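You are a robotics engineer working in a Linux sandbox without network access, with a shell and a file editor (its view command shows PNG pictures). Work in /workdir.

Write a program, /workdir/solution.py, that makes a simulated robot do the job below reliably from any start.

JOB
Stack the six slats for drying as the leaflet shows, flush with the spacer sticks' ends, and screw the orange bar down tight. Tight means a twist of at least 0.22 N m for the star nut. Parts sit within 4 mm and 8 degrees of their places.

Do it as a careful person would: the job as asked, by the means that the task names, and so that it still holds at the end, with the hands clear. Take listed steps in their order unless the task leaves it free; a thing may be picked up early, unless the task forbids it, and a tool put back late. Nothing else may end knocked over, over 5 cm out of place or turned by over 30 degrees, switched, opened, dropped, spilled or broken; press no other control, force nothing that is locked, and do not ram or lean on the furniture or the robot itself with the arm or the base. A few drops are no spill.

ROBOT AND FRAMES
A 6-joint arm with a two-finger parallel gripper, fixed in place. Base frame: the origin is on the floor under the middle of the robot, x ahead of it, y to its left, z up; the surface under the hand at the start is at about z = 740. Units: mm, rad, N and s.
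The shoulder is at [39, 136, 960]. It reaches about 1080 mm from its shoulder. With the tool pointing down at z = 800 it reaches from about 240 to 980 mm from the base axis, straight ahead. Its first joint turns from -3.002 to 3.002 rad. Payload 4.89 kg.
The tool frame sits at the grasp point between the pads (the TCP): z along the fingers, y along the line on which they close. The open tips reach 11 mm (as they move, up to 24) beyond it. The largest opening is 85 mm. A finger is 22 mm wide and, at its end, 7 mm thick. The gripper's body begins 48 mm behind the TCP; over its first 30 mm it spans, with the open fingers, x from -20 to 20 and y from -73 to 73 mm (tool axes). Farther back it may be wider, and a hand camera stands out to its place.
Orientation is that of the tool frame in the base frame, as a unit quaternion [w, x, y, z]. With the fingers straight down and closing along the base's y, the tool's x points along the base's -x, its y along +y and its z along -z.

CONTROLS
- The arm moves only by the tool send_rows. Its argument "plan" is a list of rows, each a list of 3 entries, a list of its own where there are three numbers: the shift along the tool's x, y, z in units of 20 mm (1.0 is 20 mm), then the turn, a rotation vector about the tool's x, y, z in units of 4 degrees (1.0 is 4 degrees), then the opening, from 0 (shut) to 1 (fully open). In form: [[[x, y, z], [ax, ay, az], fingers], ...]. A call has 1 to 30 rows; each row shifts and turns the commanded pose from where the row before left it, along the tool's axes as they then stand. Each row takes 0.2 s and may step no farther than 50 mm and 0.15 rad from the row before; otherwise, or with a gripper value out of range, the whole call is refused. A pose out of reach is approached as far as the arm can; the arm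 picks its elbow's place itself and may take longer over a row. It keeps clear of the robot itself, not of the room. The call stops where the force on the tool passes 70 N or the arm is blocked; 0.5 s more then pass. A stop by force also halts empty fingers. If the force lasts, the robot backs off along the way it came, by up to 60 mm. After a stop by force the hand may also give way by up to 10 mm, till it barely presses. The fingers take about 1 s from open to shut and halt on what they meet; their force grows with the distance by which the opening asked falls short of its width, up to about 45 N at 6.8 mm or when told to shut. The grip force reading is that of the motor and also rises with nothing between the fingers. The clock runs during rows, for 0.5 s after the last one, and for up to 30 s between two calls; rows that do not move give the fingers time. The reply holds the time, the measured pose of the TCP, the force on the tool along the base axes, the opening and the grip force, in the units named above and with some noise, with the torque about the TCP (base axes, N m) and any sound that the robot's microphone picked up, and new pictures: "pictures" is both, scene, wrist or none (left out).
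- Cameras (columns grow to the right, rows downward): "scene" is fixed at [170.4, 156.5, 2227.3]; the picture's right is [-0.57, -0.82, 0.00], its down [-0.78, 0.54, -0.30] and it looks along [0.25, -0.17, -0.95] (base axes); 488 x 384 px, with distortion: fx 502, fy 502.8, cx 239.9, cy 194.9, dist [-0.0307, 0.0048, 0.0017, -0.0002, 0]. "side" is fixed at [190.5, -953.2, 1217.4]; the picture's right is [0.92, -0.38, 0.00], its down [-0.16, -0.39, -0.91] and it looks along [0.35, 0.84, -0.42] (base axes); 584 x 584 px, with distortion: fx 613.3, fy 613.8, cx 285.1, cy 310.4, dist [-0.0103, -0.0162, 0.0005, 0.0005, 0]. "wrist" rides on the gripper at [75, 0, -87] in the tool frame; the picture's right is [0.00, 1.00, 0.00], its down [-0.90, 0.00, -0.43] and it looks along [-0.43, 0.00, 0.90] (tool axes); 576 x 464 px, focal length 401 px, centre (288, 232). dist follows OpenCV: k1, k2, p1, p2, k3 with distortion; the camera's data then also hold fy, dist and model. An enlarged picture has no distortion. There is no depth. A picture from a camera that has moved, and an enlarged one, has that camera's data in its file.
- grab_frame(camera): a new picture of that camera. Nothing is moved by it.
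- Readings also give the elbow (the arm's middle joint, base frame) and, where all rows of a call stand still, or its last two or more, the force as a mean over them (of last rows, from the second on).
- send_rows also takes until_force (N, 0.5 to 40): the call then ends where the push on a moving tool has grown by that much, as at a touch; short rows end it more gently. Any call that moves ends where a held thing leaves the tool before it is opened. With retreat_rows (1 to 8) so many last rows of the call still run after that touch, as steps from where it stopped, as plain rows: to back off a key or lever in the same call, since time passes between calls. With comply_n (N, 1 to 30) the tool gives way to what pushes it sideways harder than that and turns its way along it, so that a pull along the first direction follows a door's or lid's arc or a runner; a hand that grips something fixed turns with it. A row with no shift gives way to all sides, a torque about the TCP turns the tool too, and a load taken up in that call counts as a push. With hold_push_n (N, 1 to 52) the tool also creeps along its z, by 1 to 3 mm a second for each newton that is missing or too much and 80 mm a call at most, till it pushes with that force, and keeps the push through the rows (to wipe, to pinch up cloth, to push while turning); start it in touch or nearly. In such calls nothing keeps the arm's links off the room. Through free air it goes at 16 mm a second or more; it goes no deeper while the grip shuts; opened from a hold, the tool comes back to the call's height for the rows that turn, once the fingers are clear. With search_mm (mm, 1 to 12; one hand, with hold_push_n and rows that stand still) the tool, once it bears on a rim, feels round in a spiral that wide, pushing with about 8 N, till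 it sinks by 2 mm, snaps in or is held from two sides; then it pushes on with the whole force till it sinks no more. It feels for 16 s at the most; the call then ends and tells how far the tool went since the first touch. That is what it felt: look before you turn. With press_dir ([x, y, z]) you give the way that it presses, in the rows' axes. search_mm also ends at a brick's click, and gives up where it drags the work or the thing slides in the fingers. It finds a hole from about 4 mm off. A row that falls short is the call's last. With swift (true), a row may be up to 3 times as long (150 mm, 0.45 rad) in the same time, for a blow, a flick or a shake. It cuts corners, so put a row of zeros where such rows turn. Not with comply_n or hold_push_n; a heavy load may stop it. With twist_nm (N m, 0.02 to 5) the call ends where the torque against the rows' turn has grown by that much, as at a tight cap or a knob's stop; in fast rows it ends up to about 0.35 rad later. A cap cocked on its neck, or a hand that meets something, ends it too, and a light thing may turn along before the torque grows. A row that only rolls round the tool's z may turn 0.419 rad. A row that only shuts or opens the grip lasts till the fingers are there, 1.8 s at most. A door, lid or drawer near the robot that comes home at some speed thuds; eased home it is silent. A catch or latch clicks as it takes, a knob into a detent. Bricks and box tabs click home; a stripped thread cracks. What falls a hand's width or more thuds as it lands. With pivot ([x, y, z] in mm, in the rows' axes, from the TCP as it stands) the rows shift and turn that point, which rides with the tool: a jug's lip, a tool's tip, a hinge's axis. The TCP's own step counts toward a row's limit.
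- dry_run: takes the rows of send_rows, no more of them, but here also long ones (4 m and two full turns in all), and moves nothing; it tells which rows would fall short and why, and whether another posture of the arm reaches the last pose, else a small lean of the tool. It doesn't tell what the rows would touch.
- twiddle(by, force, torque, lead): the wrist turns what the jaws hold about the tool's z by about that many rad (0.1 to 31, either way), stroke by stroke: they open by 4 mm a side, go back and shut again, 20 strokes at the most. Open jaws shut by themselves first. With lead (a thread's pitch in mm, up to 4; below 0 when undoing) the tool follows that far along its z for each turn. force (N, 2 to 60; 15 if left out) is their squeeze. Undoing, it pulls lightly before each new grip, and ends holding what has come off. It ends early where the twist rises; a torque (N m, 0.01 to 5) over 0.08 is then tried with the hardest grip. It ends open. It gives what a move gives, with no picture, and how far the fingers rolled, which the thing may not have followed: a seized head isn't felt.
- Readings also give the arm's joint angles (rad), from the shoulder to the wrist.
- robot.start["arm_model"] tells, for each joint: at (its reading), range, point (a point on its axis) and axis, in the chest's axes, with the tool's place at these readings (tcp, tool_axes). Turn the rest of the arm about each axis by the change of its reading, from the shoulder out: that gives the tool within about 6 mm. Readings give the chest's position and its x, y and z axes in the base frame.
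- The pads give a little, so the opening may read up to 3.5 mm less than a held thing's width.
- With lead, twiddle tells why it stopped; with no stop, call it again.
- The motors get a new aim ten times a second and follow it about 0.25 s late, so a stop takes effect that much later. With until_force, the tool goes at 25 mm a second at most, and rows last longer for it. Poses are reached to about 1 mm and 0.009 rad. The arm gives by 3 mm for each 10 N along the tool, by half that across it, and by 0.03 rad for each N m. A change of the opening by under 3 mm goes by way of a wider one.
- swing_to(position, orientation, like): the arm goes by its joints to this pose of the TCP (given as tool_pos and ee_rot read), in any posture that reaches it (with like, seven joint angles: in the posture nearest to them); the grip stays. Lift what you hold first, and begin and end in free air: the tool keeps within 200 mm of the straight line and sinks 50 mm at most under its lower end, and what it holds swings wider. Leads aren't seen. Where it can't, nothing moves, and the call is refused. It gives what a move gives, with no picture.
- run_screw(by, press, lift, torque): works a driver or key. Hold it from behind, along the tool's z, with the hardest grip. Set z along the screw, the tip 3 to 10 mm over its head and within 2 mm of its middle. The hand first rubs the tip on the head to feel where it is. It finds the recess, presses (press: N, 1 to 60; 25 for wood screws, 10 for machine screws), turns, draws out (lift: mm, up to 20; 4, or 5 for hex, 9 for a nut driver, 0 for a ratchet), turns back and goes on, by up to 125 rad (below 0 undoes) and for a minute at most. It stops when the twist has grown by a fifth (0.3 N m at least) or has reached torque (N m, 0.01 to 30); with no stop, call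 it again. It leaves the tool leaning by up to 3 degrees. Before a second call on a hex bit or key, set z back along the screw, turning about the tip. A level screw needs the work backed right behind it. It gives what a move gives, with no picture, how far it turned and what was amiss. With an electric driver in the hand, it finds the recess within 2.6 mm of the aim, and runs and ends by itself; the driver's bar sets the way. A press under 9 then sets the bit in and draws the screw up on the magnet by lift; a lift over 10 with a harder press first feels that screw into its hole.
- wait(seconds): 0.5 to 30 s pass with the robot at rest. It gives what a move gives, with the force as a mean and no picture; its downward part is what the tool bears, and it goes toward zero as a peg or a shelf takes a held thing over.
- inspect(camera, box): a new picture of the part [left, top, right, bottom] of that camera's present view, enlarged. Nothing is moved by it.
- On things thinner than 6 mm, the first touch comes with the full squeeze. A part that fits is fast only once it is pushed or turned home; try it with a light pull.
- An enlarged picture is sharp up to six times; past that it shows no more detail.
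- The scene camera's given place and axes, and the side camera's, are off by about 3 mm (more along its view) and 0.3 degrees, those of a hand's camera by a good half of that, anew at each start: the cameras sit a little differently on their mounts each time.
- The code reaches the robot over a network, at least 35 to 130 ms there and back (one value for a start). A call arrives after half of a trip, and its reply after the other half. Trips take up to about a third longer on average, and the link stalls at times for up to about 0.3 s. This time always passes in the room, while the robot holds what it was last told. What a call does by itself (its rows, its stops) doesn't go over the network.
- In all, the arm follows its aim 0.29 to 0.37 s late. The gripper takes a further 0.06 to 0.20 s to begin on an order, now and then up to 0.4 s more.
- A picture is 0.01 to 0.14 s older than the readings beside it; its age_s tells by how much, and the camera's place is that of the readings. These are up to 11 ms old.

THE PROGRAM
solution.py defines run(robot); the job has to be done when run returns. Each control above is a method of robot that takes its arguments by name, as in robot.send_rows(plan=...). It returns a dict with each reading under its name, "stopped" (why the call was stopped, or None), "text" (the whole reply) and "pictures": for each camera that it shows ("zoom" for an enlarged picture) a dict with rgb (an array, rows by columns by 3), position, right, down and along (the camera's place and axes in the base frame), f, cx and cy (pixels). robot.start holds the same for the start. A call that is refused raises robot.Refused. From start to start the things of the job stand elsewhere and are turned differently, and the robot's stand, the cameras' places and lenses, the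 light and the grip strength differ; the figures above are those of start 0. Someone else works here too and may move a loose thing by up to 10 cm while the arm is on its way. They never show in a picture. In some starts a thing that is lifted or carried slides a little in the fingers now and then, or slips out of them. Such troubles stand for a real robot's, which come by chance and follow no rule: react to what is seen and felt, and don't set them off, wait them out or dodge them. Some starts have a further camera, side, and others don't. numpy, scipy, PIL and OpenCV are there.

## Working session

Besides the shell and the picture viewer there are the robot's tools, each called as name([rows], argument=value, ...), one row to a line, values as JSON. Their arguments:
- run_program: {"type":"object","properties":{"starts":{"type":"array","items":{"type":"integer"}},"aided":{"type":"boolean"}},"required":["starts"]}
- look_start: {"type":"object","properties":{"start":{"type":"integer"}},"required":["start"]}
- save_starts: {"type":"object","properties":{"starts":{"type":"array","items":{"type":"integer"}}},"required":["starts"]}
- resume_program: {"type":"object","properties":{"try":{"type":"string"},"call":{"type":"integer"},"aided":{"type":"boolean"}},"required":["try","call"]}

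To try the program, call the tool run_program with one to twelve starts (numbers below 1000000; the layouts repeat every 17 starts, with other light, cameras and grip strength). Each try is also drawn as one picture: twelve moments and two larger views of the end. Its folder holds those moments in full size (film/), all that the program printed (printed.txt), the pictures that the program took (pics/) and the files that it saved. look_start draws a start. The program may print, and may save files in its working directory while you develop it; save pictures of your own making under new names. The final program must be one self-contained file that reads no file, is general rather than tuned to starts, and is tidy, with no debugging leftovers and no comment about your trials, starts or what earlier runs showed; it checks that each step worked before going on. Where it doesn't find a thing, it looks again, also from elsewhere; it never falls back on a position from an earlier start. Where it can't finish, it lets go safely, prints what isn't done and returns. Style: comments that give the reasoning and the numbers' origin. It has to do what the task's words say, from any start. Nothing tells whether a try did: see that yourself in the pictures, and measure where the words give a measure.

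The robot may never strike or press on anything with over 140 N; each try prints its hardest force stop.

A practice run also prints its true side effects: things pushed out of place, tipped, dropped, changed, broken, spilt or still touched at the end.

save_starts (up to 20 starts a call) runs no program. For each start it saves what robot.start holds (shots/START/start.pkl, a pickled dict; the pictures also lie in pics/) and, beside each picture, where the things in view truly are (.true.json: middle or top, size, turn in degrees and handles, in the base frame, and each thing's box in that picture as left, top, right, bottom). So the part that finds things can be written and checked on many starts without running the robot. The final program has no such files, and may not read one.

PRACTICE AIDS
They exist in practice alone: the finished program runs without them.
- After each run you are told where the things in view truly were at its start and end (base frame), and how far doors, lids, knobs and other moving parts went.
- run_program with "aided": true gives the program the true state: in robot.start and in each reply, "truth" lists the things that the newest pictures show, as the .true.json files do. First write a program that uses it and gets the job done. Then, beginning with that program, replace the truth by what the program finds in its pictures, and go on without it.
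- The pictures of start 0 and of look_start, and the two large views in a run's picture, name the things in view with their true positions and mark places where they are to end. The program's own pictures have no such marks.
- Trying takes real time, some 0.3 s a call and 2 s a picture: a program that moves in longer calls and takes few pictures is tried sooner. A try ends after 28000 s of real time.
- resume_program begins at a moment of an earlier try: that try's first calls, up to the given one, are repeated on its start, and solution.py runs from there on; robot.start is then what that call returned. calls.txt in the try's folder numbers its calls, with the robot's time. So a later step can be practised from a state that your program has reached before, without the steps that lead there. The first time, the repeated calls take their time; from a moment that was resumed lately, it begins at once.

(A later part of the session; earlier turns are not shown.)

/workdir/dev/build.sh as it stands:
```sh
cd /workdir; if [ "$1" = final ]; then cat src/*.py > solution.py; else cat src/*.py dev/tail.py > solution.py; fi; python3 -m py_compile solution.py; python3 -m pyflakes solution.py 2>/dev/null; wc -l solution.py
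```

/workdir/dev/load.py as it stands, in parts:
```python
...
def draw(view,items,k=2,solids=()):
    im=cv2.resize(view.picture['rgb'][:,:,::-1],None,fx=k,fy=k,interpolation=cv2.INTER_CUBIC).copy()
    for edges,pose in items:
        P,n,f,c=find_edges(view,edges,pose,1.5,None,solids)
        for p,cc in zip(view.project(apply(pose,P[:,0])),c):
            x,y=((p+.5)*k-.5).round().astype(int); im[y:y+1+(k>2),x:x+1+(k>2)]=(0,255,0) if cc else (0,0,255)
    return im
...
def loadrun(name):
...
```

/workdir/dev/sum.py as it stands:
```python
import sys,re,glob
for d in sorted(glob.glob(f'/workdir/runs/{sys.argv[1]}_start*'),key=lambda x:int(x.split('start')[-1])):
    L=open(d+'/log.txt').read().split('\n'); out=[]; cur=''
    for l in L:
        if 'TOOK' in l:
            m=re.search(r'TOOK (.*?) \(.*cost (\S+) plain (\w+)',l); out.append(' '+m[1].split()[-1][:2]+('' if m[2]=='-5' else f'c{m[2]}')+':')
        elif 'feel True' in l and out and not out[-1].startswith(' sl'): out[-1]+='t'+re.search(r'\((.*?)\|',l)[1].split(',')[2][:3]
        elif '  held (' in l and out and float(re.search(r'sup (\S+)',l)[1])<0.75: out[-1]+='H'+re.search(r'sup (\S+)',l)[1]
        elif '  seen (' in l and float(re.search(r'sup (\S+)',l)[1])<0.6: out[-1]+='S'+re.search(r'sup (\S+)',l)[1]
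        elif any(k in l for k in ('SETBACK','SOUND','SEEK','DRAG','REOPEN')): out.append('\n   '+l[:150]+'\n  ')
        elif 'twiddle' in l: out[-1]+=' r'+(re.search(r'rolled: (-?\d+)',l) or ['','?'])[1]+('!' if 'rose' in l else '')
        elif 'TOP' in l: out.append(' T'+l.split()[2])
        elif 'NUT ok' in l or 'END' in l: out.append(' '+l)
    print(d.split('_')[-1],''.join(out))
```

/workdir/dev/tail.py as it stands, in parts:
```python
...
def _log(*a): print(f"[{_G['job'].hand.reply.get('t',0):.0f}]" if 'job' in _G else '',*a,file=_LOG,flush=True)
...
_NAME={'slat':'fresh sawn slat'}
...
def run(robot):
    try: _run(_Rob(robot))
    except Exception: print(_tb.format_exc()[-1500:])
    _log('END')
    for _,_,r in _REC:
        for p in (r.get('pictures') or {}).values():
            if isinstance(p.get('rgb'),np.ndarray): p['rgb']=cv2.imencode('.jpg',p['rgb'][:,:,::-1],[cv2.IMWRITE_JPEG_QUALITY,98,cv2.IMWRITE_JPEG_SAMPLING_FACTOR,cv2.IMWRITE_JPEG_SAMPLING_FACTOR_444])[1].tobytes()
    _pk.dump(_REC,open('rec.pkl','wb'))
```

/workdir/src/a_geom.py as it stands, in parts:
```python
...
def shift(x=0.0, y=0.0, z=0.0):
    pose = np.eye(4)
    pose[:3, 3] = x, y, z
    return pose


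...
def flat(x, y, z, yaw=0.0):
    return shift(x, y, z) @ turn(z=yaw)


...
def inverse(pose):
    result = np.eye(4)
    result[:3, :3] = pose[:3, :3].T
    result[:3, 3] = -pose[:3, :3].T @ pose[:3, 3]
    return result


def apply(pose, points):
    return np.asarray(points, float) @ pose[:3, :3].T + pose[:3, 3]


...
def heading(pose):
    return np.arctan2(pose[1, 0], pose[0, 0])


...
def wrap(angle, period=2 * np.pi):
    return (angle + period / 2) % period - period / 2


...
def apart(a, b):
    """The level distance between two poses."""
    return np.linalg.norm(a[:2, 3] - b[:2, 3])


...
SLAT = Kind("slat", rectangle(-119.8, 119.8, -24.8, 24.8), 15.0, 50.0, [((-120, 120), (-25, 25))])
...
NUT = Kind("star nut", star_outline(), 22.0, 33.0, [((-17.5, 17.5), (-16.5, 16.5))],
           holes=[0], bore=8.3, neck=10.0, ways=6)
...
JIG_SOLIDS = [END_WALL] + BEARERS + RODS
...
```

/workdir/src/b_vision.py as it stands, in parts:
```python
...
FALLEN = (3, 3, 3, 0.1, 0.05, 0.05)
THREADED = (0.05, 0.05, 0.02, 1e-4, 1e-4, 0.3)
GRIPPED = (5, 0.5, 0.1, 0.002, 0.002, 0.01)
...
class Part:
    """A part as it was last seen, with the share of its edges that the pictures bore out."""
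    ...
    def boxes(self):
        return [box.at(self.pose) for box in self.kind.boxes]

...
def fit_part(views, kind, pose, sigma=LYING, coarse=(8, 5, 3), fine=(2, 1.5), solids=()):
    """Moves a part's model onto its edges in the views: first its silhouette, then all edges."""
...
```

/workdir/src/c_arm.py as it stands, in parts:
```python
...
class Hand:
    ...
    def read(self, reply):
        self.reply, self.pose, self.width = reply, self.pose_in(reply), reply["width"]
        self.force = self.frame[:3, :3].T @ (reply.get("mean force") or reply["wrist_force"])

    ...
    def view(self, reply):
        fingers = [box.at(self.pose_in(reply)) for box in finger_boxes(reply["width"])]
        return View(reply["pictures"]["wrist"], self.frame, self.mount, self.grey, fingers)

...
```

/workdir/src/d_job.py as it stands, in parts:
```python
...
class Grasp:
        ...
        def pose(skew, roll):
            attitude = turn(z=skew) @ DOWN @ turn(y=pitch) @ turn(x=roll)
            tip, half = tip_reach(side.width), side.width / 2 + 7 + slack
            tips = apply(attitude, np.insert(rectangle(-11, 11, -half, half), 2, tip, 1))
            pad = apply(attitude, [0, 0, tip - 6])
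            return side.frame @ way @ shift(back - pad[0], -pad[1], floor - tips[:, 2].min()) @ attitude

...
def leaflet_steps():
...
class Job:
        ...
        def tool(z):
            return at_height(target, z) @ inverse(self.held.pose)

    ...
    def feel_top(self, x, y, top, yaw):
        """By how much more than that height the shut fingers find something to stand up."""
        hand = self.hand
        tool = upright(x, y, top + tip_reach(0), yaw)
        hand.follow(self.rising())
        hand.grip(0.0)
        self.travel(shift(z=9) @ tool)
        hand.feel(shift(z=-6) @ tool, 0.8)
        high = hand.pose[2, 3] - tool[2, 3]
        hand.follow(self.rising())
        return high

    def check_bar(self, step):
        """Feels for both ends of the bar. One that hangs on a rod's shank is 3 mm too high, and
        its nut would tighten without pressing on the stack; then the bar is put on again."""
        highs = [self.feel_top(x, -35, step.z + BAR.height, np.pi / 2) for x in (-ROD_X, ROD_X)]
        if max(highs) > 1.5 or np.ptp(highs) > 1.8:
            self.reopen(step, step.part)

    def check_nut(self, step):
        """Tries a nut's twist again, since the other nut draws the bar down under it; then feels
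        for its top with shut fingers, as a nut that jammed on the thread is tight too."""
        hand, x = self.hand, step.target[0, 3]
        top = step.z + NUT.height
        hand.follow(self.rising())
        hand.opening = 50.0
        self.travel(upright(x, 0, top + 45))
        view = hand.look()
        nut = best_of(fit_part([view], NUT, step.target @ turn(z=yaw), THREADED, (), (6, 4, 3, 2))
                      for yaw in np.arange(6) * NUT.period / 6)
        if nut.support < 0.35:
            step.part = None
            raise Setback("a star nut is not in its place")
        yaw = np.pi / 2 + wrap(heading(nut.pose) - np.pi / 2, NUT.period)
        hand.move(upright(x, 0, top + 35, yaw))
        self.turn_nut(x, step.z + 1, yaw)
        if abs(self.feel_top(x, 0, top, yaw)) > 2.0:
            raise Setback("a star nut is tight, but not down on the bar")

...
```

View /workdir/dev/a.png

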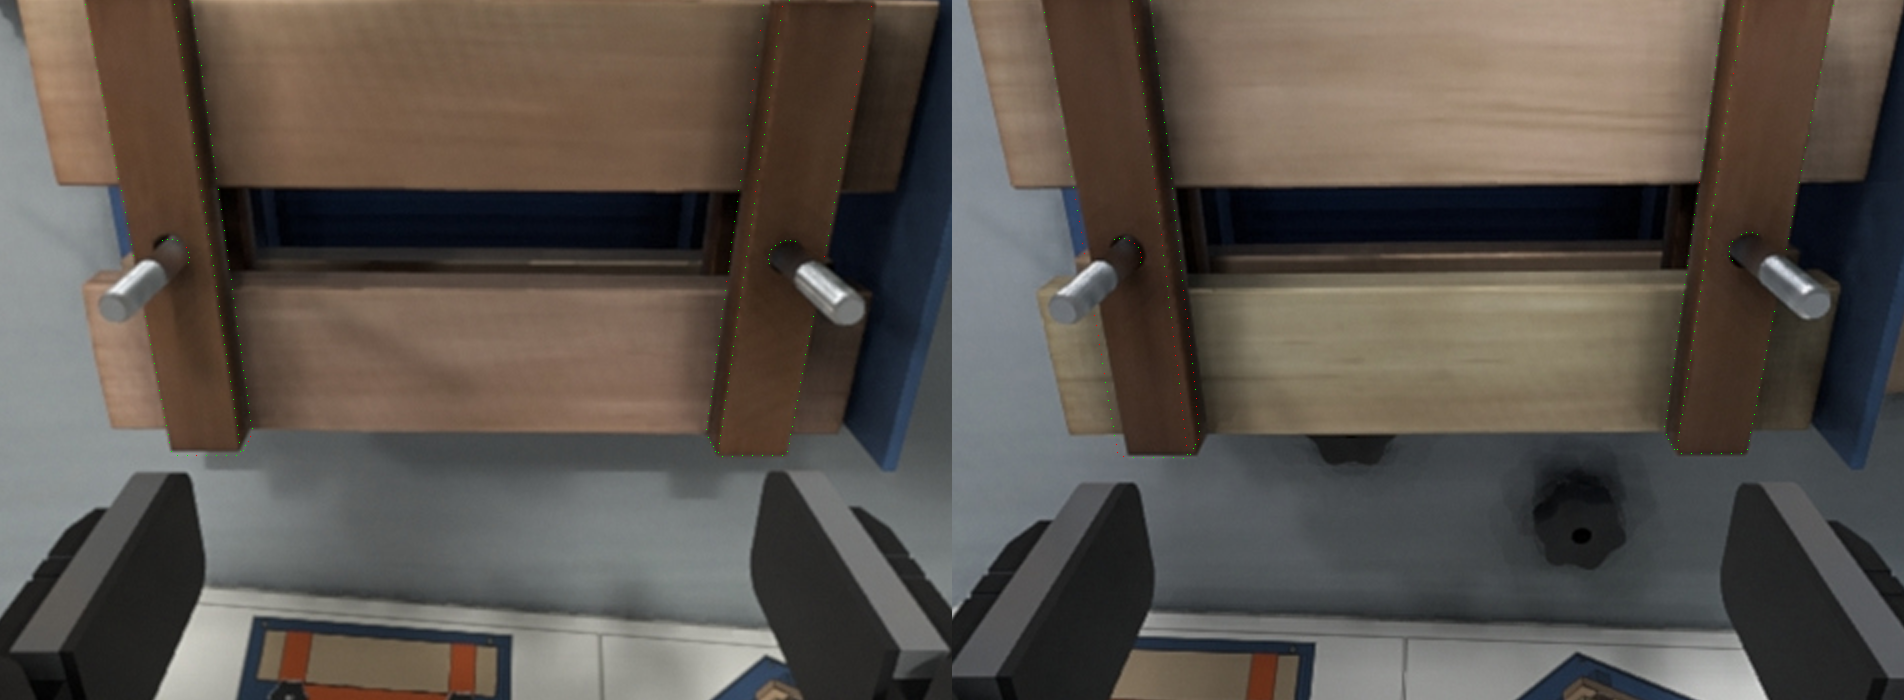

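```bash
cd /workdir; cat > dev/t14.py <<'E'
exec(open('/workdir/dev/load.py').read())
res={}
for d in sorted(glob.glob('runs/016_start*')):
    rec,h=loadrun(d[5:]); steps=leaflet_steps()
    for l in open(d+'/log.txt'):
        m=re.search(r'seen \((.*?),(.*?),(.*?)\|.*call (\d+)',l)
        if not m: continue
        x,y,z,c=float(m[1]),float(m[2]),float(m[3]),int(m[4])
        s=min((s for s in steps if abs(s.z-z)<1),key=lambda s:apart(s.target,shift(x,y)))
        if s.kind is SLAT: continue
        v=h.view(rec[c][2]); solids=JIG_SOLIDS+[b for o in steps if o.z<s.z for b in Part(o.kind,o.target).boxes()]
        for sg in (0.05,0.3,1.0):
            p=fit_part([v],s.kind,s.target,(sg,sg,.02,1e-4,1e-4,.3),(),(6,4,2,2),solids); res.setdefault(sg,[]).append((p.support,apart(p.pose,s.target),np.degrees(wrap(heading(p.pose)-heading(s.target),np.pi))))
for k,v in res.items():
    v=np.array(v); print(k,len(v),np.sort(v[:,0])[:8],'max off',v[:,1].max().round(2),'yaw',np.sort(abs(v[:,2]))[-4:])
E
python3 dev/t14.py
```

```text
0.05 43 [0.23 0.45 0.48 0.51 0.54 0.54 0.6  0.62] max off 0.32 yaw [1.16 1.83 1.83 1.9 ]
0.3 43 [0.54 0.62 0.9  0.91 0.91 0.91 0.91 0.92] max off 1.32 yaw [0.53 0.54 2.01 2.01]
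1.0 43 [0.52 0.62 0.86 0.86 0.9  0.91 0.92 0.92] max off 1.63 yaw [0.52 0.54 2.01 2.02]
```

```bash
cd /workdir; ls runs/016_start6/film | head -20; ls runs/016_start6/pics | tail -3; python3 - <<'E'
def sub(f,a,b):
    s=open(f).read(); assert s.count(a)==1,(f,a,s.count(a)); open(f,'w').write(s.replace(a,b))
B='src/b_vision.py'; D='src/d_job.py'; T='dev/tail.py'
sub(B,"THREADED = (0.05, 0.05,","THREADED = (0.3, 0.3,")
sub(D,'''        """By how much more than that height the shut fingers find something to stand up."""''','''        """How far over that height the shut fingers meet something; they press in by 0.7 mm."""''')
sub(D,"high = hand.pose[2, 3] - tool[2, 3]","high = hand.pose[2, 3] + 0.7 - tool[2, 3]")
sub(D,"if max(highs) > 1.5 or np.ptp(highs) > 1.8:","if max(highs) > 1.6:")
sub(D,"if abs(self.feel_top(x, 0, top, yaw)) > 2.0:","if not -3 < self.feel_top(x, 0, top, yaw) < 1.6:")
sub(T,"    _log('END')\n","""    _log('END')
    h=_G['job'].hand
    if h.reply.get('truth') is not None:
        TT=list(h.reply['truth'])+list(robot.grab_frame(camera='scene').get('truth') or []); E=[]
        for s in _G['job'].steps:
            c=s.target@shift(z=s.kind.height/2); T=[t for t in TT if t['name']==_NAME.get(s.kind.name,s.kind.name)]
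            if T:
                t=min(T,key=lambda t:np.linalg.norm(apply(inverse(h.frame),t['centre'])-c[:3,3])); e=apply(inverse(h.frame),t['centre'])-c[:3,3]
                E.append((np.linalg.norm(e[:2]),abs(e[2]),0 if s.kind is NUT else abs(np.degrees(wrap(np.radians(t['yaw'])-heading(h.frame@c),np.pi)))))
        _log('FINAL n',len(E),'xy,z,yaw',np.max(E,axis=0))
""")
sub('dev/sum.py',"'NUT ok' in l or","'FINAL' in l or")
E
sh dev/build.sh
```

```text
00_0s.png
01_40s.png
02_109s.png
03_168s.png
04_240s.png
05_335s.png
06_519s.png
07_717s.png
08_886s.png
09_1037s.png
10_1304s.png
11_1560s.png
639_wrist.png
652_wrist.json
652_wrist.png
1907 solution.py
```

run_program(starts=[29,30,31,19,25,33,27,22], aided=true)

```text
start 29: the program ran to its end; ended at 1257 s after 413 calls; force stops 0; side effects: none; picture: runs/017_start29/film.png
truly, at the start (base frame, mm): fresh sawn slat middle [368.0, 555.0, 747.0], turned 44.0 degrees; fresh sawn slat middle [665.0, 237.0, 747.0], turned 46.0 degrees; spacer stick middle [440.0, 702.0, 747.0], turned -45.0 degrees; spacer stick middle [802.0, 371.0, 747.0], turned -46.0 degrees; fresh sawn slat middle [306.0, 606.0, 747.0], turned 47.0 degrees; fresh sawn slat middle [708.0, 169.0, 747.0], turned 49.0 degrees; spacer stick middle [523.0, 713.0, 747.0], turned -46.0 degrees; spacer stick middle [965.0, 427.0, 747.0], turned 44.0 degrees; fresh sawn slat middle [329.0, 794.0, 747.0], turned 28.0 degrees; fresh sawn slat middle [941.0, 203.0, 747.0], turned -149.0 degrees; press bar middle [465.0, 341.0, 746.0], turned 143.0 degrees; star nut middle [338.0, 417.0, 751.0], turned -46.0 degrees; star nut middle [557.0, 218.0, 751.0], turned 51.0 degrees; workshop door lever middle [-94.0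, 502.0, 1021.0], turned to -0.0 degrees (shut 0.0, open 40.0)
truly, at the end (base frame, mm): fresh sawn slat middle [562.0, 442.0, 800.0], turned -45.0 degrees; fresh sawn slat middle [619.0, 499.0, 829.0], turned -45.0 degrees; spacer stick middle [531.0, 531.0, 786.0], turned 45.0 degrees; spacer stick middle [651.0, 410.0, 786.0], turned 45.0 degrees; fresh sawn slat middle [562.0, 441.0, 771.0], turned -45.0 degrees; fresh sawn slat middle [619.0, 499.0, 800.0], turned -45.0 degrees; spacer stick middle [530.0, 531.0, 815.0], turned 45.0 degrees; spacer stick middle [651.0, 410.0, 814.0], turned 45.0 degrees; fresh sawn slat middle [563.0, 442.0, 829.0], turned -44.0 degrees; fresh sawn slat middle [618.0, 498.0, 771.0], turned 135.0 degrees; press bar middle [591.0, 470.0, 842.0], turned 135.0 degrees; star nut middle [530.0, 530.0, 860.0], turned -26.0 degrees; star nut middle [650.0, 410.0, 859.0], turned -14.0 degrees
truly, parts that move: workshop door lever turns from 0 (shut) to 40 (open) degrees: -0 at the start, -0 to -0 on the way, -0 at the end; brown mailer left inner wall turns from 90 (shut) to 0 (open) degrees: 0 at the start, 0 to 0 on the way, 0 at the end; brown mailer left wall top turns from 90 (shut) to 0 (open) degrees: 0 at the start, 0 to 0 on the way, 0 at the end; brown mailer left outer wall turns from 90 (shut) to 0 (open) degrees: 0 at the start, 0 to 0 on the way, 0 at the end
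Done: the slats are stacked and both star nuts are tight.

start 30: the program ran to its end; ended at 1191 s after 423 calls; force stops 0; side effects: none; picture: runs/017_start30/film.png
truly, at the start (base frame, mm): fresh sawn slat middle [377.0, 540.0, 747.0], turned 31.0 degrees; fresh sawn slat middle [626.0, 190.0, 747.0], turned 46.0 degrees; spacer stick middle [515.0, 641.0, 747.0], turned 147.0 degrees; spacer stick middle [803.0, 436.0, 747.0], turned -30.0 degrees; fresh sawn slat middle [283.0, 597.0, 747.0], turned 45.0 degrees; fresh sawn slat middle [676.0, 137.0, 747.0], turned 45.0 degrees; spacer stick middle [435.0, 786.0, 747.0], turned 114.0 degrees; spacer stick middle [886.0, 294.0, 747.0], turned -73.0 degrees; fresh sawn slat middle [203.0, 634.0, 747.0], turned 40.0 degrees; fresh sawn slat middle [840.0, 51.0, 747.0], turned 69.0 degrees; press bar middle [421.0, 306.0, 746.0], turned -44.0 degrees; star nut middle [254.0, 409.0, 751.0], turned -121.0 degrees; star nut middle [566.0, 249.0, 751.0], turned -49.0 degrees
truly, at the end (base frame, mm): fresh sawn slat middle [527.0, 407.0, 771.0], turned -45.0 degrees; fresh sawn slat middle [584.0, 464.0, 829.0], turned -45.0 degrees; spacer stick middle [495.0, 495.0, 815.0], turned 46.0 degrees; spacer stick middle [616.0, 375.0, 814.0], turned 45.0 degrees; fresh sawn slat middle [527.0, 407.0, 800.0], turned -45.0 degrees; fresh sawn slat middle [527.0, 406.0, 829.0], turned -45.0 degrees; spacer stick middle [495.0, 495.0, 786.0], turned 45.0 degrees; spacer stick middle [615.0, 376.0, 786.0], turned -135.0 degrees; fresh sawn slat middle [585.0, 463.0, 771.0], turned -45.0 degrees; fresh sawn slat middle [583.0, 464.0, 800.0], turned -45.0 degrees; press bar middle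 [556.0, 435.0, 842.0], turned -45.0 degrees; star nut middle [495.0, 495.0, 860.0], turned -144.0 degrees; star nut middle [615.0, 375.0, 859.0], turned -128.0 degrees
truly, parts that move: workshop door lever turns from 0 (shut) to 40 (open) degrees: -0 at the start, -0 to -0 on the way, -0 at the end; brown mailer left inner wall turns from 90 (shut) to 0 (open) degrees: 0 at the start, 0 to 0 on the way, 0 at the end; brown mailer left wall top turns from 90 (shut) to 0 (open) degrees: 0 at the start, 0 to 0 on the way, 0 at the end; brown mailer left outer wall turns from 90 (shut) to 0 (open) degrees: 0 at the start, 0 to 0 on the way, 0 at the end
Done: the slats are stacked and both star nuts are tight.

start 31: the program ran to its end; ended at 1258 s after 459 calls; force stops 0; side effects: none; picture: runs/017_start31/film.png
truly, at the start (base frame, mm): fresh sawn slat middle [392.0, 511.0, 747.0], turned 46.0 degrees; fresh sawn slat middle [702.0, 207.0, 747.0], turned 46.0 degrees; spacer stick middle [499.0, 661.0, 747.0], turned -37.0 degrees; spacer stick middle [818.0, 379.0, 747.0], turned 130.0 degrees; fresh sawn slat middle [344.0, 561.0, 747.0], turned 44.0 degrees; fresh sawn slat middle [792.0, 184.0, 747.0], turned 44.0 degrees; spacer stick middle [525.0, 789.0, 747.0], turned -54.0 degrees; spacer stick middle [999.0, 322.0, 747.0], turned -12.0 degrees; fresh sawn slat middle [256.0, 656.0, 747.0], turned 39.0 degrees; fresh sawn slat middle [955.0, 86.0, 747.0], turned -128.0 degrees; press bar middle [493.0, 331.0, 746.0], turned -36.0 degrees; star nut middle [639.0, 558.0, 751.0], turned 84.0 degrees; star nut middle [611.0, 229.0, 751.0], turned -31.0 degrees
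truly, at the end (base frame, mm): fresh sawn slat middle [654.0, 463.0, 829.0], turned -45.0 degrees; fresh sawn slat middle [597.0, 406.0, 771.0], turned -45.0 degrees; spacer stick middle [565.0, 495.0, 786.0], turned 46.0 degrees; spacer stick middle [566.0, 495.0, 815.0], turned -135.0 degrees; fresh sawn slat middle [599.0, 409.0, 800.0], turned -45.0 degrees; fresh sawn slat middle [655.0, 464.0, 800.0], turned -45.0 degrees; spacer stick middle [685.0, 376.0, 786.0], turned 45.0 degrees; spacer stick middle [686.0, 374.0, 814.0], turned 45.0 degrees; fresh sawn slat middle [598.0, 408.0, 829.0], turned -45.0 degrees; fresh sawn slat middle [655.0, 463.0, 771.0], turned 135.0 degrees; press bar middle [626.0, 435.0, 842.0], turned -45.0 degrees; star nut middle [686.0, 375.0, 859.0], turned 57.0 degrees; star nut middle [566.0, 495.0, 860.0], turned -29.0 degrees; leaflet middle [815.0, 615.0, 873.0], turned -37.0 degrees
truly, parts that move: brown mailer left inner wall turns from 90 (shut) to 0 (open) degrees: 0 at the start, 0 to 0 on the way, 0 at the end; brown mailer left wall top turns from 90 (shut) to 0 (open) degrees: 0 at the start, 0 to 0 on the way, 0 at the end; brown mailer left back ear turns from 90 (shut) to 0 (open) degrees: 0 at the start, 0 to 0 on the way, 0 at the end
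Done: the slats are stacked and both star nuts are tight.

start 19: the program ran to its end; ended at 1529 s after 578 calls; force stops 0; side effects: none; picture: runs/017_start19/film.png
truly, at the start (base frame, mm): fresh sawn slat middle [757.0, -13.0, 747.0], turned -52.0 degrees; fresh sawn slat middle [459.0, -324.0, 747.0], turned -42.0 degrees; spacer stick middle [971.0, -134.0, 747.0], turned -146.0 degrees; spacer stick middle [608.0, -566.0, 747.0], turned -43.0 degrees; fresh sawn slat middle [815.0, 43.0, 747.0], turned -45.0 degrees; fresh sawn slat middle [418.0, -393.0, 747.0], turned -45.0 degrees; spacer stick middle [843.0, -265.0, 747.0], turned 29.0 degrees; spacer stick middle [626.0, -527.0, 747.0], turned 136.0 degrees; fresh sawn slat middle [865.0, 145.0, 747.0], turned 152.0 degrees; fresh sawn slat middle [390.0, -577.0, 747.0], turned -22.0 degrees; press bar middle [596.0, -101.0, 746.0], turned -127.0 degrees; star nut middle [735.0, -344.0, 751.0], turned 137.0 degrees; star nut middle [557.0, -318.0, 751.0], turned 77.0 degrees; brown mailer left inner wall middle [121.0, -647.0, 741.0], turned to 0.0 degrees (shut 90.0, open 0.0); brown mailer left wall top middle [95.0, -673.0, 741.0], turned to 0.0 degrees (shut 90.0, open 0.0); brown mailer left outer wall middle [68.0, -700.0, 741.0], turned to 0.0 degrees (shut 90.0, open 0.0)
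truly, at the end (base frame, mm): fresh sawn slat middle [654.0, -209.0, 771.0], turned 45.0 degrees; fresh sawn slat middle [712.0, -266.0, 829.0], turned 45.0 degrees; spacer stick middle [743.0, -178.0, 786.0], turned -45.0 degrees; spacer stick middle [742.0, -177.0, 815.0], turned -45.0 degrees; fresh sawn slat middle [711.0, -265.0, 800.0], turned 45.0 degrees; fresh sawn slat middle [654.0, -210.0, 829.0], turned 45.0 degrees; spacer stick middle [622.0, -297.0, 786.0], turned -45.0 degrees; spacer stick middle [622.0, -297.0, 815.0], turned 135.0 degrees; fresh sawn slat middle [711.0, -265.0, 771.0], turned -135.0 degrees; fresh sawn slat middle [653.0, -209.0, 800.0], turned 45.0 degrees; press bar middle [683.0, -237.0, 843.0], turned 45.0 degrees; star nut middle [742.0, -177.0, 860.0], turned 127.0 degrees; star nut middle [557.0, -318.0, 751.0], turned 77.0 degrees; leaflet middle [905.0, -436.0, 873.0], turned -130.0 degrees
truly, parts that move: brown mailer left inner wall turns from 90 (shut) to 0 (open) degrees: 0 at the start, 0 to 0 on the way, 0 at the end; brown mailer left wall top turns from 90 (shut) to 0 (open) degrees: 0 at the start, 0 to 0 on the way, 0 at the end; brown mailer left outer wall turns from 90 (shut) to 0 (open) degrees: 0 at the start, 0 to 0 on the way, 0 at the end; workshop door lever turns from 0 (shut) to 40 (open) degrees: -0 at the start, -0 to -0 on the way, -0 at the end; brown mailer left front ear turns from 90 (shut) to 0 (open) degrees: -0 at the start, -0 to -0 on the way, -0 at the end
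Trying again: stopped in row 9: the held thing left the tool.
Trying again: the star nut is not where it was.
Trying again: the star nut is not where it was.
Trying again: the star nut is not where it was.
Trying again: the star nut is not where it was.
Trying again: the star nut is not where it was.
Trying again: the star nut is not where it was.
Not finished: the star nut is not where it was. Still to do: star nut.

start 25: the program ran to its end; ended at 1280 s after 459 calls; force stops 0; side effects: none; picture: runs/017_start25/film.png
truly, at the start (base frame, mm): fresh sawn slat middle [329.0, 413.0, 747.0], turned 52.0 degrees; fresh sawn slat middle [645.0, 140.0, 747.0], turned 43.0 degrees; spacer stick middle [501.0, 564.0, 747.0], turned 43.0 degrees; spacer stick middle [906.0, 186.0, 747.0], turned -171.0 degrees; fresh sawn slat middle [306.0, 526.0, 747.0], turned 40.0 degrees; fresh sawn slat middle [691.0, 80.0, 747.0], turned 46.0 degrees; spacer stick middle [439.0, 739.0, 747.0], turned 26.0 degrees; spacer stick middle [913.0, 364.0, 747.0], turned -123.0 degrees; fresh sawn slat middle [228.0, 566.0, 747.0], turned 43.0 degrees; fresh sawn slat middle [821.0, -57.0, 747.0], turned 10.0 degrees; press bar middle [434.0, 254.0, 746.0], turned -54.0 degrees; star nut middle [213.0, 668.0, 751.0], turned -43.0 degrees; star nut middle [662.0, 419.0, 751.0], turned -38.0 degrees; workshop door lever middle [-130.0, 396.0, 1021.0], turned to -0.0 degrees (shut 0.0, open 40.0)
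truly, at the end (base frame, mm): fresh sawn slat middle [527.0, 335.0, 771.0], turned -45.0 degrees; fresh sawn slat middle [584.0, 392.0, 771.0], turned -45.0 degrees; spacer stick middle [616.0, 305.0, 786.0], turned 45.0 degrees; spacer stick middle [615.0, 304.0, 815.0], turned -135.0 degrees; fresh sawn slat middle [583.0, 392.0, 800.0], turned -45.0 degrees; fresh sawn slat middle [526.0, 335.0, 800.0], turned -45.0 degrees; spacer stick middle [495.0, 425.0, 814.0], turned 45.0 degrees; spacer stick middle [496.0, 424.0, 786.0], turned 45.0 degrees; fresh sawn slat middle [527.0, 335.0, 829.0], turned -44.0 degrees; fresh sawn slat middle [583.0, 392.0, 829.0], turned -45.0 degrees; press bar middle [555.0, 364.0, 842.0], turned 135.0 degrees; star nut middle [615.0, 304.0, 860.0], turned 60.0 degrees; star nut middle [495.0, 424.0, 859.0], turned 140.0 degrees; leaflet middle [727.0, 595.0, 873.0], turned -44.0 degrees
truly, parts that move: workshop door lever turns from 0 (shut) to 40 (open) degrees: -0 at the start, -0 to -0 on the way, -0 at the end; brown mailer left inner wall turns from 90 (shut) to 0 (open) degrees: 0 at the start, 0 to 0 on the way, 0 at the end; brown mailer left wall top turns from 90 (shut) to 0 (open) degrees: 0 at the start, 0 to 0 on the way, 0 at the end; brown mailer left lid wing turns from 90 (shut) to 0 (open) degrees: 0 at the start, 0 to 0 on the way, 0 at the end; brown mailer left back ear turns from 90 (shut) to 0 (open) degrees: 0 at the start, 0 to 0 on the way, 0 at the end; brown mailer left outer wall turns from 90 (shut) to 0 (open) degrees: 0 at the start, 0 to 0 on the way, 0 at the end
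Done: the slats are stacked and both star nuts are tight.

start 33: the program ran to its end; ended at 1251 s after 445 calls; force stops 0; side effects: none; picture: runs/017_start33/film.png
truly, at the start (base frame, mm): fresh sawn slat middle [329.0, 583.0, 747.0], turned 46.0 degrees; fresh sawn slat middle [660.0, 301.0, 747.0], turned 50.0 degrees; spacer stick middle [541.0, 689.0, 747.0], turned -68.0 degrees; spacer stick middle [961.0, 403.0, 747.0], turned -72.0 degrees; fresh sawn slat middle [248.0, 623.0, 747.0], turned 44.0 degrees; fresh sawn slat middle [691.0, 221.0, 747.0], turned 46.0 degrees; spacer stick middle [462.0, 894.0, 747.0], turned 16.0 degrees; spacer stick middle [751.0, 490.0, 747.0], turned 109.0 degrees; fresh sawn slat middle [198.0, 698.0, 747.0], turned -137.0 degrees; fresh sawn slat middle [816.0, 67.0, 747.0], turned 172.0 degrees; press bar middle [467.0, 350.0, 746.0], turned -48.0 degrees; star nut middle [393.0, 483.0, 751.0], turned 145.0 degrees; star nut middle [869.0, 212.0, 751.0], turned 66.0 degrees; workshop door lever middle [-130.0, 538.0, 1021.0], turned to -0.0 degrees (shut 0.0, open 40.0)
truly, at the end (base frame, mm): fresh sawn slat middle [585.0, 533.0, 829.0], turned -45.0 degrees; fresh sawn slat middle [584.0, 534.0, 800.0], turned -45.0 degrees; spacer stick middle [495.0, 566.0, 786.0], turned -135.0 degrees; spacer stick middle [616.0, 446.0, 814.0], turned -135.0 degrees; fresh sawn slat middle [527.0, 477.0, 771.0], turned -45.0 degrees; fresh sawn slat middle [527.0, 477.0, 829.0], turned -45.0 degrees; spacer stick middle [495.0, 565.0, 815.0], turned 45.0 degrees; spacer stick middle [615.0, 446.0, 786.0], turned 45.0 degrees; fresh sawn slat middle [527.0, 476.0, 800.0], turned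 135.0 degrees; fresh sawn slat middle [583.0, 534.0, 771.0], turned 135.0 degrees; press bar middle [555.0, 505.0, 842.0], turned 135.0 degrees; star nut middle [615.0, 445.0, 859.0], turned 115.0 degrees; star nut middle [495.0, 566.0, 859.0], turned -31.0 degrees
truly, parts that move: workshop door lever turns from 0 (shut) to 40 (open) degrees: -0 at the start, -0 to -0 on the way, -0 at the end; brown mailer left inner wall turns from 90 (shut) to 0 (open) degrees: 0 at the start, 0 to 0 on the way, 0 at the end; brown mailer left wall top turns from 90 (shut) to 0 (open) degrees: 0 at the start, 0 to 0 on the way, 0 at the end; brown mailer left outer wall turns from 90 (shut) to 0 (open) degrees: 0 at the start, 0 to 0 on the way, 0 at the end; brown mailer left lid wing turns from 90 (shut) to 0 (open) degrees: 0 at the start, 0 to 0 on the way, 0 at the end; brown mailer left back ear turns from 90 (shut) to 0 (open) degrees: 0 at the start, 0 to 0 on the way, 0 at the end
Done: the slats are stacked and both star nuts are tight.

start 27: the program ran to its end; ended at 1324 s after 473 calls; force stops 0; side effects: none; picture: runs/017_start27/film.png
truly, at the start (base frame, mm): fresh sawn slat middle [381.0, 624.0, 747.0], turned 47.0 degrees; fresh sawn slat middle [661.0, 311.0, 747.0], turned 42.0 degrees; spacer stick middle [443.0, 820.0, 747.0], turned -46.0 degrees; spacer stick middle [844.0, 446.0, 747.0], turned -52.0 degrees; fresh sawn slat middle [304.0, 668.0, 747.0], turned 39.0 degrees; fresh sawn slat middle [728.0, 235.0, 747.0], turned -132.0 degrees; spacer stick middle [519.0, 893.0, 747.0], turned -179.0 degrees; spacer stick middle [988.0, 335.0, 747.0], turned -121.0 degrees; fresh sawn slat middle [215.0, 757.0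, 747.0], turned 40.0 degrees; fresh sawn slat middle [829.0, 111.0, 747.0], turned 95.0 degrees; press bar middle [470.0, 421.0, 746.0], turned -45.0 degrees; star nut middle [378.0, 514.0, 751.0], turned 41.0 degrees; star nut middle [611.0, 362.0, 751.0], turned 69.0 degrees; workshop door lever middle [-94.0, 573.0, 1021.0], turned to -0.0 degrees (shut 0.0, open 40.0); workshop door middle [-298.0, 369.0, 999.0], turned to 0.0 degrees (shut 0.0, open 100.0)
truly, at the end (base frame, mm): fresh sawn slat middle [618.0, 569.0, 829.0], turned -45.0 degrees; fresh sawn slat middle [618.0, 569.0, 800.0], turned -45.0 degrees; spacer stick middle [530.0, 602.0, 786.0], turned 45.0 degrees; spacer stick middle [649.0, 481.0, 786.0], turned -135.0 degrees; fresh sawn slat middle [619.0, 569.0, 771.0], turned -45.0 degrees; fresh sawn slat middle [562.0, 512.0, 771.0], turned 135.0 degrees; spacer stick middle [650.0, 481.0, 814.0], turned -135.0 degrees; spacer stick middle [529.0, 601.0, 815.0], turned -135.0 degrees; fresh sawn slat middle [561.0, 513.0, 829.0], turned -45.0 degrees; fresh sawn slat middle [562.0, 512.0, 800.0], turned -45.0 degrees; press bar middle [590.0, 541.0, 842.0], turned -45.0 degrees; star nut middle [530.0, 601.0, 859.0], turned -35.0 degrees; star nut middle [650.0, 481.0, 859.0], turned 114.0 degrees
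truly, parts that move: workshop door lever turns from 0 (shut) to 40 (open) degrees: -0 at the start, -0 to -0 on the way, -0 at the end; workshop door turns from 0 (shut) to 100 (open) degrees: 0 at the start, 0 to 0 on the way, 0 at the end; brown mailer left inner wall turns from 90 (shut) to 0 (open) degrees: 0 at the start, 0 to 0 on the way, 0 at the end; brown mailer left wall top turns from 90 (shut) to 0 (open) degrees: 0 at the start, 0 to 0 on the way, 0 at the end; brown mailer left outer wall turns from 90 (shut) to 0 (open) degrees: 0 at the start, 0 to 0 on the way, 0 at the end; brown mailer left lid wing turns from 90 (shut) to 0 (open) degrees: 0 at the start, 0 to 0 on the way, 0 at the end
Done: the slats are stacked and both star nuts are tight.

start 22: the program ran to its end; ended at 1312 s after 499 calls; force stops 0; side effects: none; picture: runs/017_start22/film.png
truly, at the start (base frame, mm): fresh sawn slat middle [373.0, 482.0, 747.0], turned 43.0 degrees; fresh sawn slat middle [683.0, 234.0, 747.0], turned 31.0 degrees; spacer stick middle [439.0, 659.0, 747.0], turned -34.0 degrees; spacer stick middle [992.0, 394.0, 747.0], turned 140.0 degrees; fresh sawn slat middle [285.0, 528.0, 747.0], turned -132.0 degrees; fresh sawn slat middle [721.0, 110.0, 747.0], turned 44.0 degrees; spacer stick middle [520.0, 784.0, 747.0], turned -93.0 degrees; spacer stick middle [925.0, 163.0, 747.0], turned -128.0 degrees; fresh sawn slat middle [248.0, 593.0, 747.0], turned 44.0 degrees; fresh sawn slat middle [816.0, -41.0, 747.0], turned 150.0 degrees; press bar middle [461.0, 290.0, 746.0], turned -46.0 degrees; star nut middle [180.0, 636.0, 751.0], turned -65.0 degrees; star nut middle [540.0, 104.0, 751.0], turned -47.0 degrees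; leaflet middle [750.0, 611.0, 873.0], turned -49.0 degrees
truly, at the end (base frame, mm): fresh sawn slat middle [620.0, 428.0, 800.0], turned -45.0 degrees; fresh sawn slat middle [563.0, 371.0, 771.0], turned -45.0 degrees; spacer stick middle [530.0, 460.0, 786.0], turned 43.0 degrees; spacer stick middle [651.0, 339.0, 814.0], turned -135.0 degrees; fresh sawn slat middle [619.0, 427.0, 829.0], turned 135.0 degrees; fresh sawn slat middle [561.0, 370.0, 829.0], turned -45.0 degrees; spacer stick middle [530.0, 459.0, 815.0], turned -135.0 degrees; spacer stick middle [651.0, 340.0, 786.0], turned -135.0 degrees; fresh sawn slat middle [562.0, 371.0, 800.0], turned -45.0 degrees; fresh sawn slat middle [618.0, 427.0, 771.0], turned 135.0 degrees; press bar middle [590.0, 400.0, 842.0], turned -45.0 degrees; star nut middle [650.0, 340.0, 859.0], turned -68.0 degrees; star nut middle [530.0, 460.0, 859.0], turned -95.0 degrees; leaflet middle [750.0, 611.0, 873.0], turned -49.0 degrees
truly, parts that move: brown mailer left inner wall turns from 90 (shut) to 0 (open) degrees: 0 at the start, 0 to 0 on the way, 0 at the end; brown mailer left wall top turns from 90 (shut) to 0 (open) degrees: 0 at the start, 0 to 0 on the way, 0 at the end; brown mailer left outer wall turns from 90 (shut) to 0 (open) degrees: 0 at the start, 0 to 0 on the way, 0 at the end; brown mailer left lid wing turns from 90 (shut) to 0 (open) degrees: 0 at the start, 0 to 0 on the way, 0 at the end
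Done: the slats are stacked and both star nuts are tight.
```

```bash
cd /workdir; python3 dev/sum.py 017 | cut -c1-260; grep "loose\|SEEK" runs/017_start19/log.txt | cut -c1-200 | tail -5; grep -m1 -A0 "not where" runs/017_start19/log.txt
```

```text
start19  sl: sl: st: st:t839t780 sl: sl: stc-3:t836t809t809 st:t807 sl: sl:
   [634] SETBACK in place stopped in row 9: the held thing left the tool call 294 (298.0,-76.9,895.8|[-127.   126.8    0.6])
   sl: ba:t840t837t837 T0.3 T0.0 nu:t857 r15 r15 r7!
   [1096] SETBACK in take the star nut is not where it was call 420 (146.5,-31.3,830.4|[   2.8 -179.7   -0.2])
  
   [1170] SETBACK in take the star nut is not where it was call 446 (144.5,-32.7,832.9|[ -2.  179.9  -0.1])
  
   [1241] SETBACK in take the star nut is not where it was call 472 (145.4,-32.1,831.0|[   1.8 -179.8    0.1])
  
   [1312] SETBACK in take the star nut is not where it was call 498 (146.5,-30.9,828.0|[   1.8 -179.6   -0. ])
  
   [1384] SETBACK in take the star nut is not where it was call 524 (146.7,-32.9,829.4|[   2.4 -179.8   -0.1])
  
   [1456] SETBACK in take the star nut is not where it was call 550 (145.6,-29.7,829.1|[   2.4 -179.8    0.3])
  
   [1528] SETBACK in take the star nut is not where it was call 576 (146.5,-30.9,829.5|[   2.  -179.7    0. ])
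   [1529] END [1529] FINAL n 13 xy,z,yaw [ 68.1 109.    0.1]
start22  sl: sl: st: st:t839t778 sl: sl: stc38:t740 st:t808 stc96:t740 st:t808 sl: sl: ba:t838t836t836 T0.1 T0.1 nu:t856 r17 r15 r5! nuc70:t739 nu:t862 r18 r15 r3! r0! T-0.2 r0! T-0.2 [1312] END [1312] FINAL n 13 xy,z,yaw [2. 1. 2.]
start25  sl: sl: st:t839 st:t839t817t779 sl: sl: st:t807 st:t837t807S0.49 sl: sl: ba:t860t839t837t837 T0.2 T-0.0 nu:t857 r17 r15 r6! nuc49:t740 nu:t856 r18 r15 r2! r0! T-0.3 r0! T-0.1 [1280] END [1280] FINAL n 13 xy,z,yaw [1.3 1.  0.9]
start27  sl: sl: st: st:t839t779 sl: sl: stc43:t739 st:t807 stc74:t739 st:t863t841t839t836t808 sl: slc18: ba:t839t836t836 T-0.0 T-0.0 nu:t855 r17 r15 r5! nu:t856 r18 r15 r3! r0! T-0.4 r0! T-0.2 [1324] END [1324] FINAL n 13 xy,z,yaw [1.1 1.  0.1]
start29  sl: sl: st: st:t779 sl: sl: st:t807 stc43:t739 st:t808 sl: slc2: ba:t837t836 T0.1 T0.3 nu:t860 r17 r15 r4! nu:t855 r18 r15 r4! r0! T-0.1 r0! T-0.5 [1257] END [1257] FINAL n 13 xy,z,yaw [1.4 1.  1.1]
start30  sl: sl: st: st:t778 sl: sl: st:t807 st:t807 sl: sl:H0.74 ba:t862t862t839t837t837 T0.2 T0.1 nu:t856 r17 r15 r4! nu:t856 r18 r15 r4! r0! T0.0 r0! T-0.6 [1191] END [1191] FINAL n 13 xy,z,yaw [1.7 1.  1. ]
start31  sl: sl: st: st:t779 sl:H0.74 slc-3: st:t808 stc43:t740 st:t859t807 sl: slc18: ba:t837t837 T0.1 T0.2 nu:t863 r17 r15 r4! nuc49:t739 nu:t862 r18 r15 r4! r0! T-0.2 r0! T-0.5 [1258] END [1258] FINAL n 13 xy,z,yaw [2.6 1.  0.9]
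start33  sl: sl: st: st:t779 sl: sl: stc49:t740 st:t808 stc85:t740 st:t840t808 sl: sl: ba:t836t836 T0.2 T0.1 nu:t856 r17 r15 r5! nu:t856 r18 r15 r3! r0! T-0.3 r0! T-0.2 [1250] END [1250] FINAL n 13 xy,z,yaw [1.6 1.  0. ]
[1222] loose nut(146,-31,740;0.86)
[1293] loose nut(146,-31,740;0.86)
[1364] loose nut(146,-31,740;0.83)
[1436] loose nut(146,-31,740;0.85)
[1508] loose nut(146,-31,740;0.86)
[1096] SETBACK in take the star nut is not where it was call 420 (146.5,-31.3,830.4|[   2.8 -179.7   -0.2])
```

```bash
cd /workdir; grep -n "TOOK\|held\|seen\|let go\|feel" runs/017_start31/log.txt | sed -n '24,62p' | cut -c1-150; python3 - <<'E'
exec(open('/workdir/dev/load.py').read())
rec,h=loadrun('017_start19'); v=h.view(rec[420][2])
cv2.imwrite('dev/a.png',draw(v,[(NUT.edges,flat(146,-31,740))],1))
E
```

```text
29:[237]     feel False (-85.6,-0.6,791.5|[ 0.1  0.1 89.7]) err [-0.4 -0.6] F [-0.1  0.1 -0.4]
30:[240]     feel False (-85.7,-0.1,785.2|[ 0.1  0.1 89.7]) err [-0.5 -0.1] F [-0.  -0.2 -0. ]
31:[242]   let go (-85.7,-0.1,785.2|[ 0.1  0.1 89.7])
32:[247]   seen (-85.1,-0.4,779.0|[ 0.  -0.  90.5]) sup 0.96 truth-est [ 0.  -0.1 -0. ] yaw 0.3 tilt 0 call 111
33:[266] TOOK spacer stick (-320.6,179.6,740.0|[  0.   -0.  170.6]) cost -5 plain True w 22.1 F 28.7 call 123
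34:[272]   held (-28.6,-0.1,-27.9|[  -0.1   -0.  -179.9]) sup 0.92 truth-est [-0.5 -0.8 -0.1] yaw 0.2 tilt 0 call 125
35:[282]     feel False (85.7,0.2,858.4|[  0.   -0.2 -90.3]) err [0.8 0.3] F [ 0.2  0.  -0.5]
36:[285]     feel False (85.6,0.3,843.4|[  0.   -0.2 -90.3]) err [0.7 0.4] F [-0.2  0.1 -0.3]
37:[286]     feel False (85.9,0.2,842.6|[  0.   -0.2 -90.3]) err [1.  0.2] F [-0.2  0.  -0.4]
38:[290]     feel False (86.3,0.7,835.2|[  0.   -0.2 -90.3]) err [1.4 0.8] F [ 0.2 -0.  -0.3]
39:[293]     feel False (85.6,1.4,820.5|[  0.   -0.2 -90.3]) err [0.7 1.4] F [-0.  -0.2 -0.1]
40:[297]     feel False (85.8,0.5,803.8|[  0.   -0.2 -90.3]) err [1.  0.6] F [ 0.1 -0.  -0.4]
41:[300]     feel False (85.7,0.7,789.2|[  0.   -0.2 -90.3]) err [0.8 0.7] F [-0.1  0.2 -0.3]
42:[303]     feel False (85.1,-0.2,779.5|[  0.   -0.2 -90.3]) err [ 0.2 -0.1] F [-0.2  0.1 -0. ]
43:[304]     feel True (84.9,0.5,779.1|[  0.   -0.2 -90.3]) err [0.  0.5] F [ 0.4 -0.5  0.5]
44:[306]   let go (84.9,0.5,779.1|[  0.   -0.2 -90.3])
45:[311]   seen (-85.4,-0.2,779.0|[ 0.  -0.  90.6]) sup 0.97 truth-est [ 0.3 -0.3 -0. ] yaw 0.3 tilt 0 call 143
46:[311]   seen (84.3,0.1,779.0|[ 0.  -0.  89.8]) sup 0.98 truth-est [ 0.3 -0.9  0. ] yaw 0.0 tilt 0 call 143
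47:[325] TOOK slat (295.3,-60.7,740.0|[-0.   0.  89.3]) cost -5 plain True w 49.9 F 28.4 call 152
48:[331]   held (0.2,-0.1,-24.4|[-0.   0.1  0.3]) sup 0.74 truth-est [-0.4  0.2 -0.2] yaw -0.3 tilt 0 call 154
49:[340]     feel True (13.9,39.9,793.1|[-0.   0.1 -0.4]) err [ 2.  -0.1] F [0.2 0.9 0.7]
50:[348]     feel True (-1.7,39.2,797.2|[-0.1  0.  -0.2]) err [18.3 -0.7] F [ 1.1  0.9 -1.3]
51:[352]     feel True (0.8,40.3,793.0|[-0.   0.1 -0.2]) err [-0.2  0.3] F [-0.8  0.1  0.2]
52:[354]   let go (0.8,40.3,793.0|[-0.   0.1 -0.2])
53:[358]   seen (-1.8,40.6,793.0|[ 0.  -0.  -0.5]) sup 0.80 truth-est [ 2.4  0.4 -0.5] yaw 0.4 tilt 0 call 169
54:[376] TOOK slat (-288.8,-109.6,740.0|[ 0.   0.  89.3]) cost -3 plain True w 50.2 F 29.0 call 181
55:[381]   held (0.9,0.0,-24.4|[-0.   0.1  0.2]) sup 0.84 truth-est [-1.2 -0.1 -0. ] yaw -0.3 tilt 0 call 183
56:[391]     feel True (13.6,-39.0,793.0|[-0.1 -0.   0.2]) err [1.6 1. ] F [-0.3  0.6  0. ]
57:[399]     feel True (-1.7,-39.9,796.2|[-0.  -0.1  0.2]) err [18.2  0.1] F [ 0.6  0.2 -1.9]
58:[404]     feel True (0.9,-38.0,793.1|[-0.1 -0.   0.2]) err [-0.1  2. ] F [ 0.6 -0.1  0.1]
59:[406]   let go (0.9,-38.0,793.1|[-0.1 -0.   0.2])
60:[410]   seen (-1.6,40.6,793.0|[ 0.  -0.  -0.5]) sup 0.77 truth-est [ 2.1  0.5 -0.5] yaw 0.4 tilt 0 call 200
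61:[410]   seen (-1.7,-37.8,793.0|[ 0.  -0.  -0.1]) sup 0.75 truth-est [ 2.  -0.4 -0.5] yaw -0.1 tilt 0 call 200
62:[427] TOOK spacer stick (175.9,95.3,740.0|[  0.   -0.  175.2]) cost -5 plain True w 21.8 F 28.6 call 211
63:[432]   held (-29.0,0.1,-27.1|[  -0.1   -0.  -180. ]) sup 0.93 truth-est [ 0.  -1.1 -0.3] yaw -0.1 tilt 0 call 213
64:[442]     feel False (-84.2,0.8,859.8|[  0.2   0.1 -90.1]) err [0.8 0.7] F [-0.1  0.3 -0.5]
65:[446]     feel False (-84.8,0.2,844.6|[  0.2   0.1 -90.1]) err [0.2 0.2] F [ 0.  -0.3 -0.2]
66:[447]     feel False (-84.3,1.2,843.6|[  0.2   0.1 -90.1]) err [0.7 1.1] F [-0.2  0.1 -0.6]
67:[450]     feel False (-84.6,0.1,837.7|[  0.2   0.1 -90.1]) err [0.3 0. ] F [-0.   0.2 -0.4]
```

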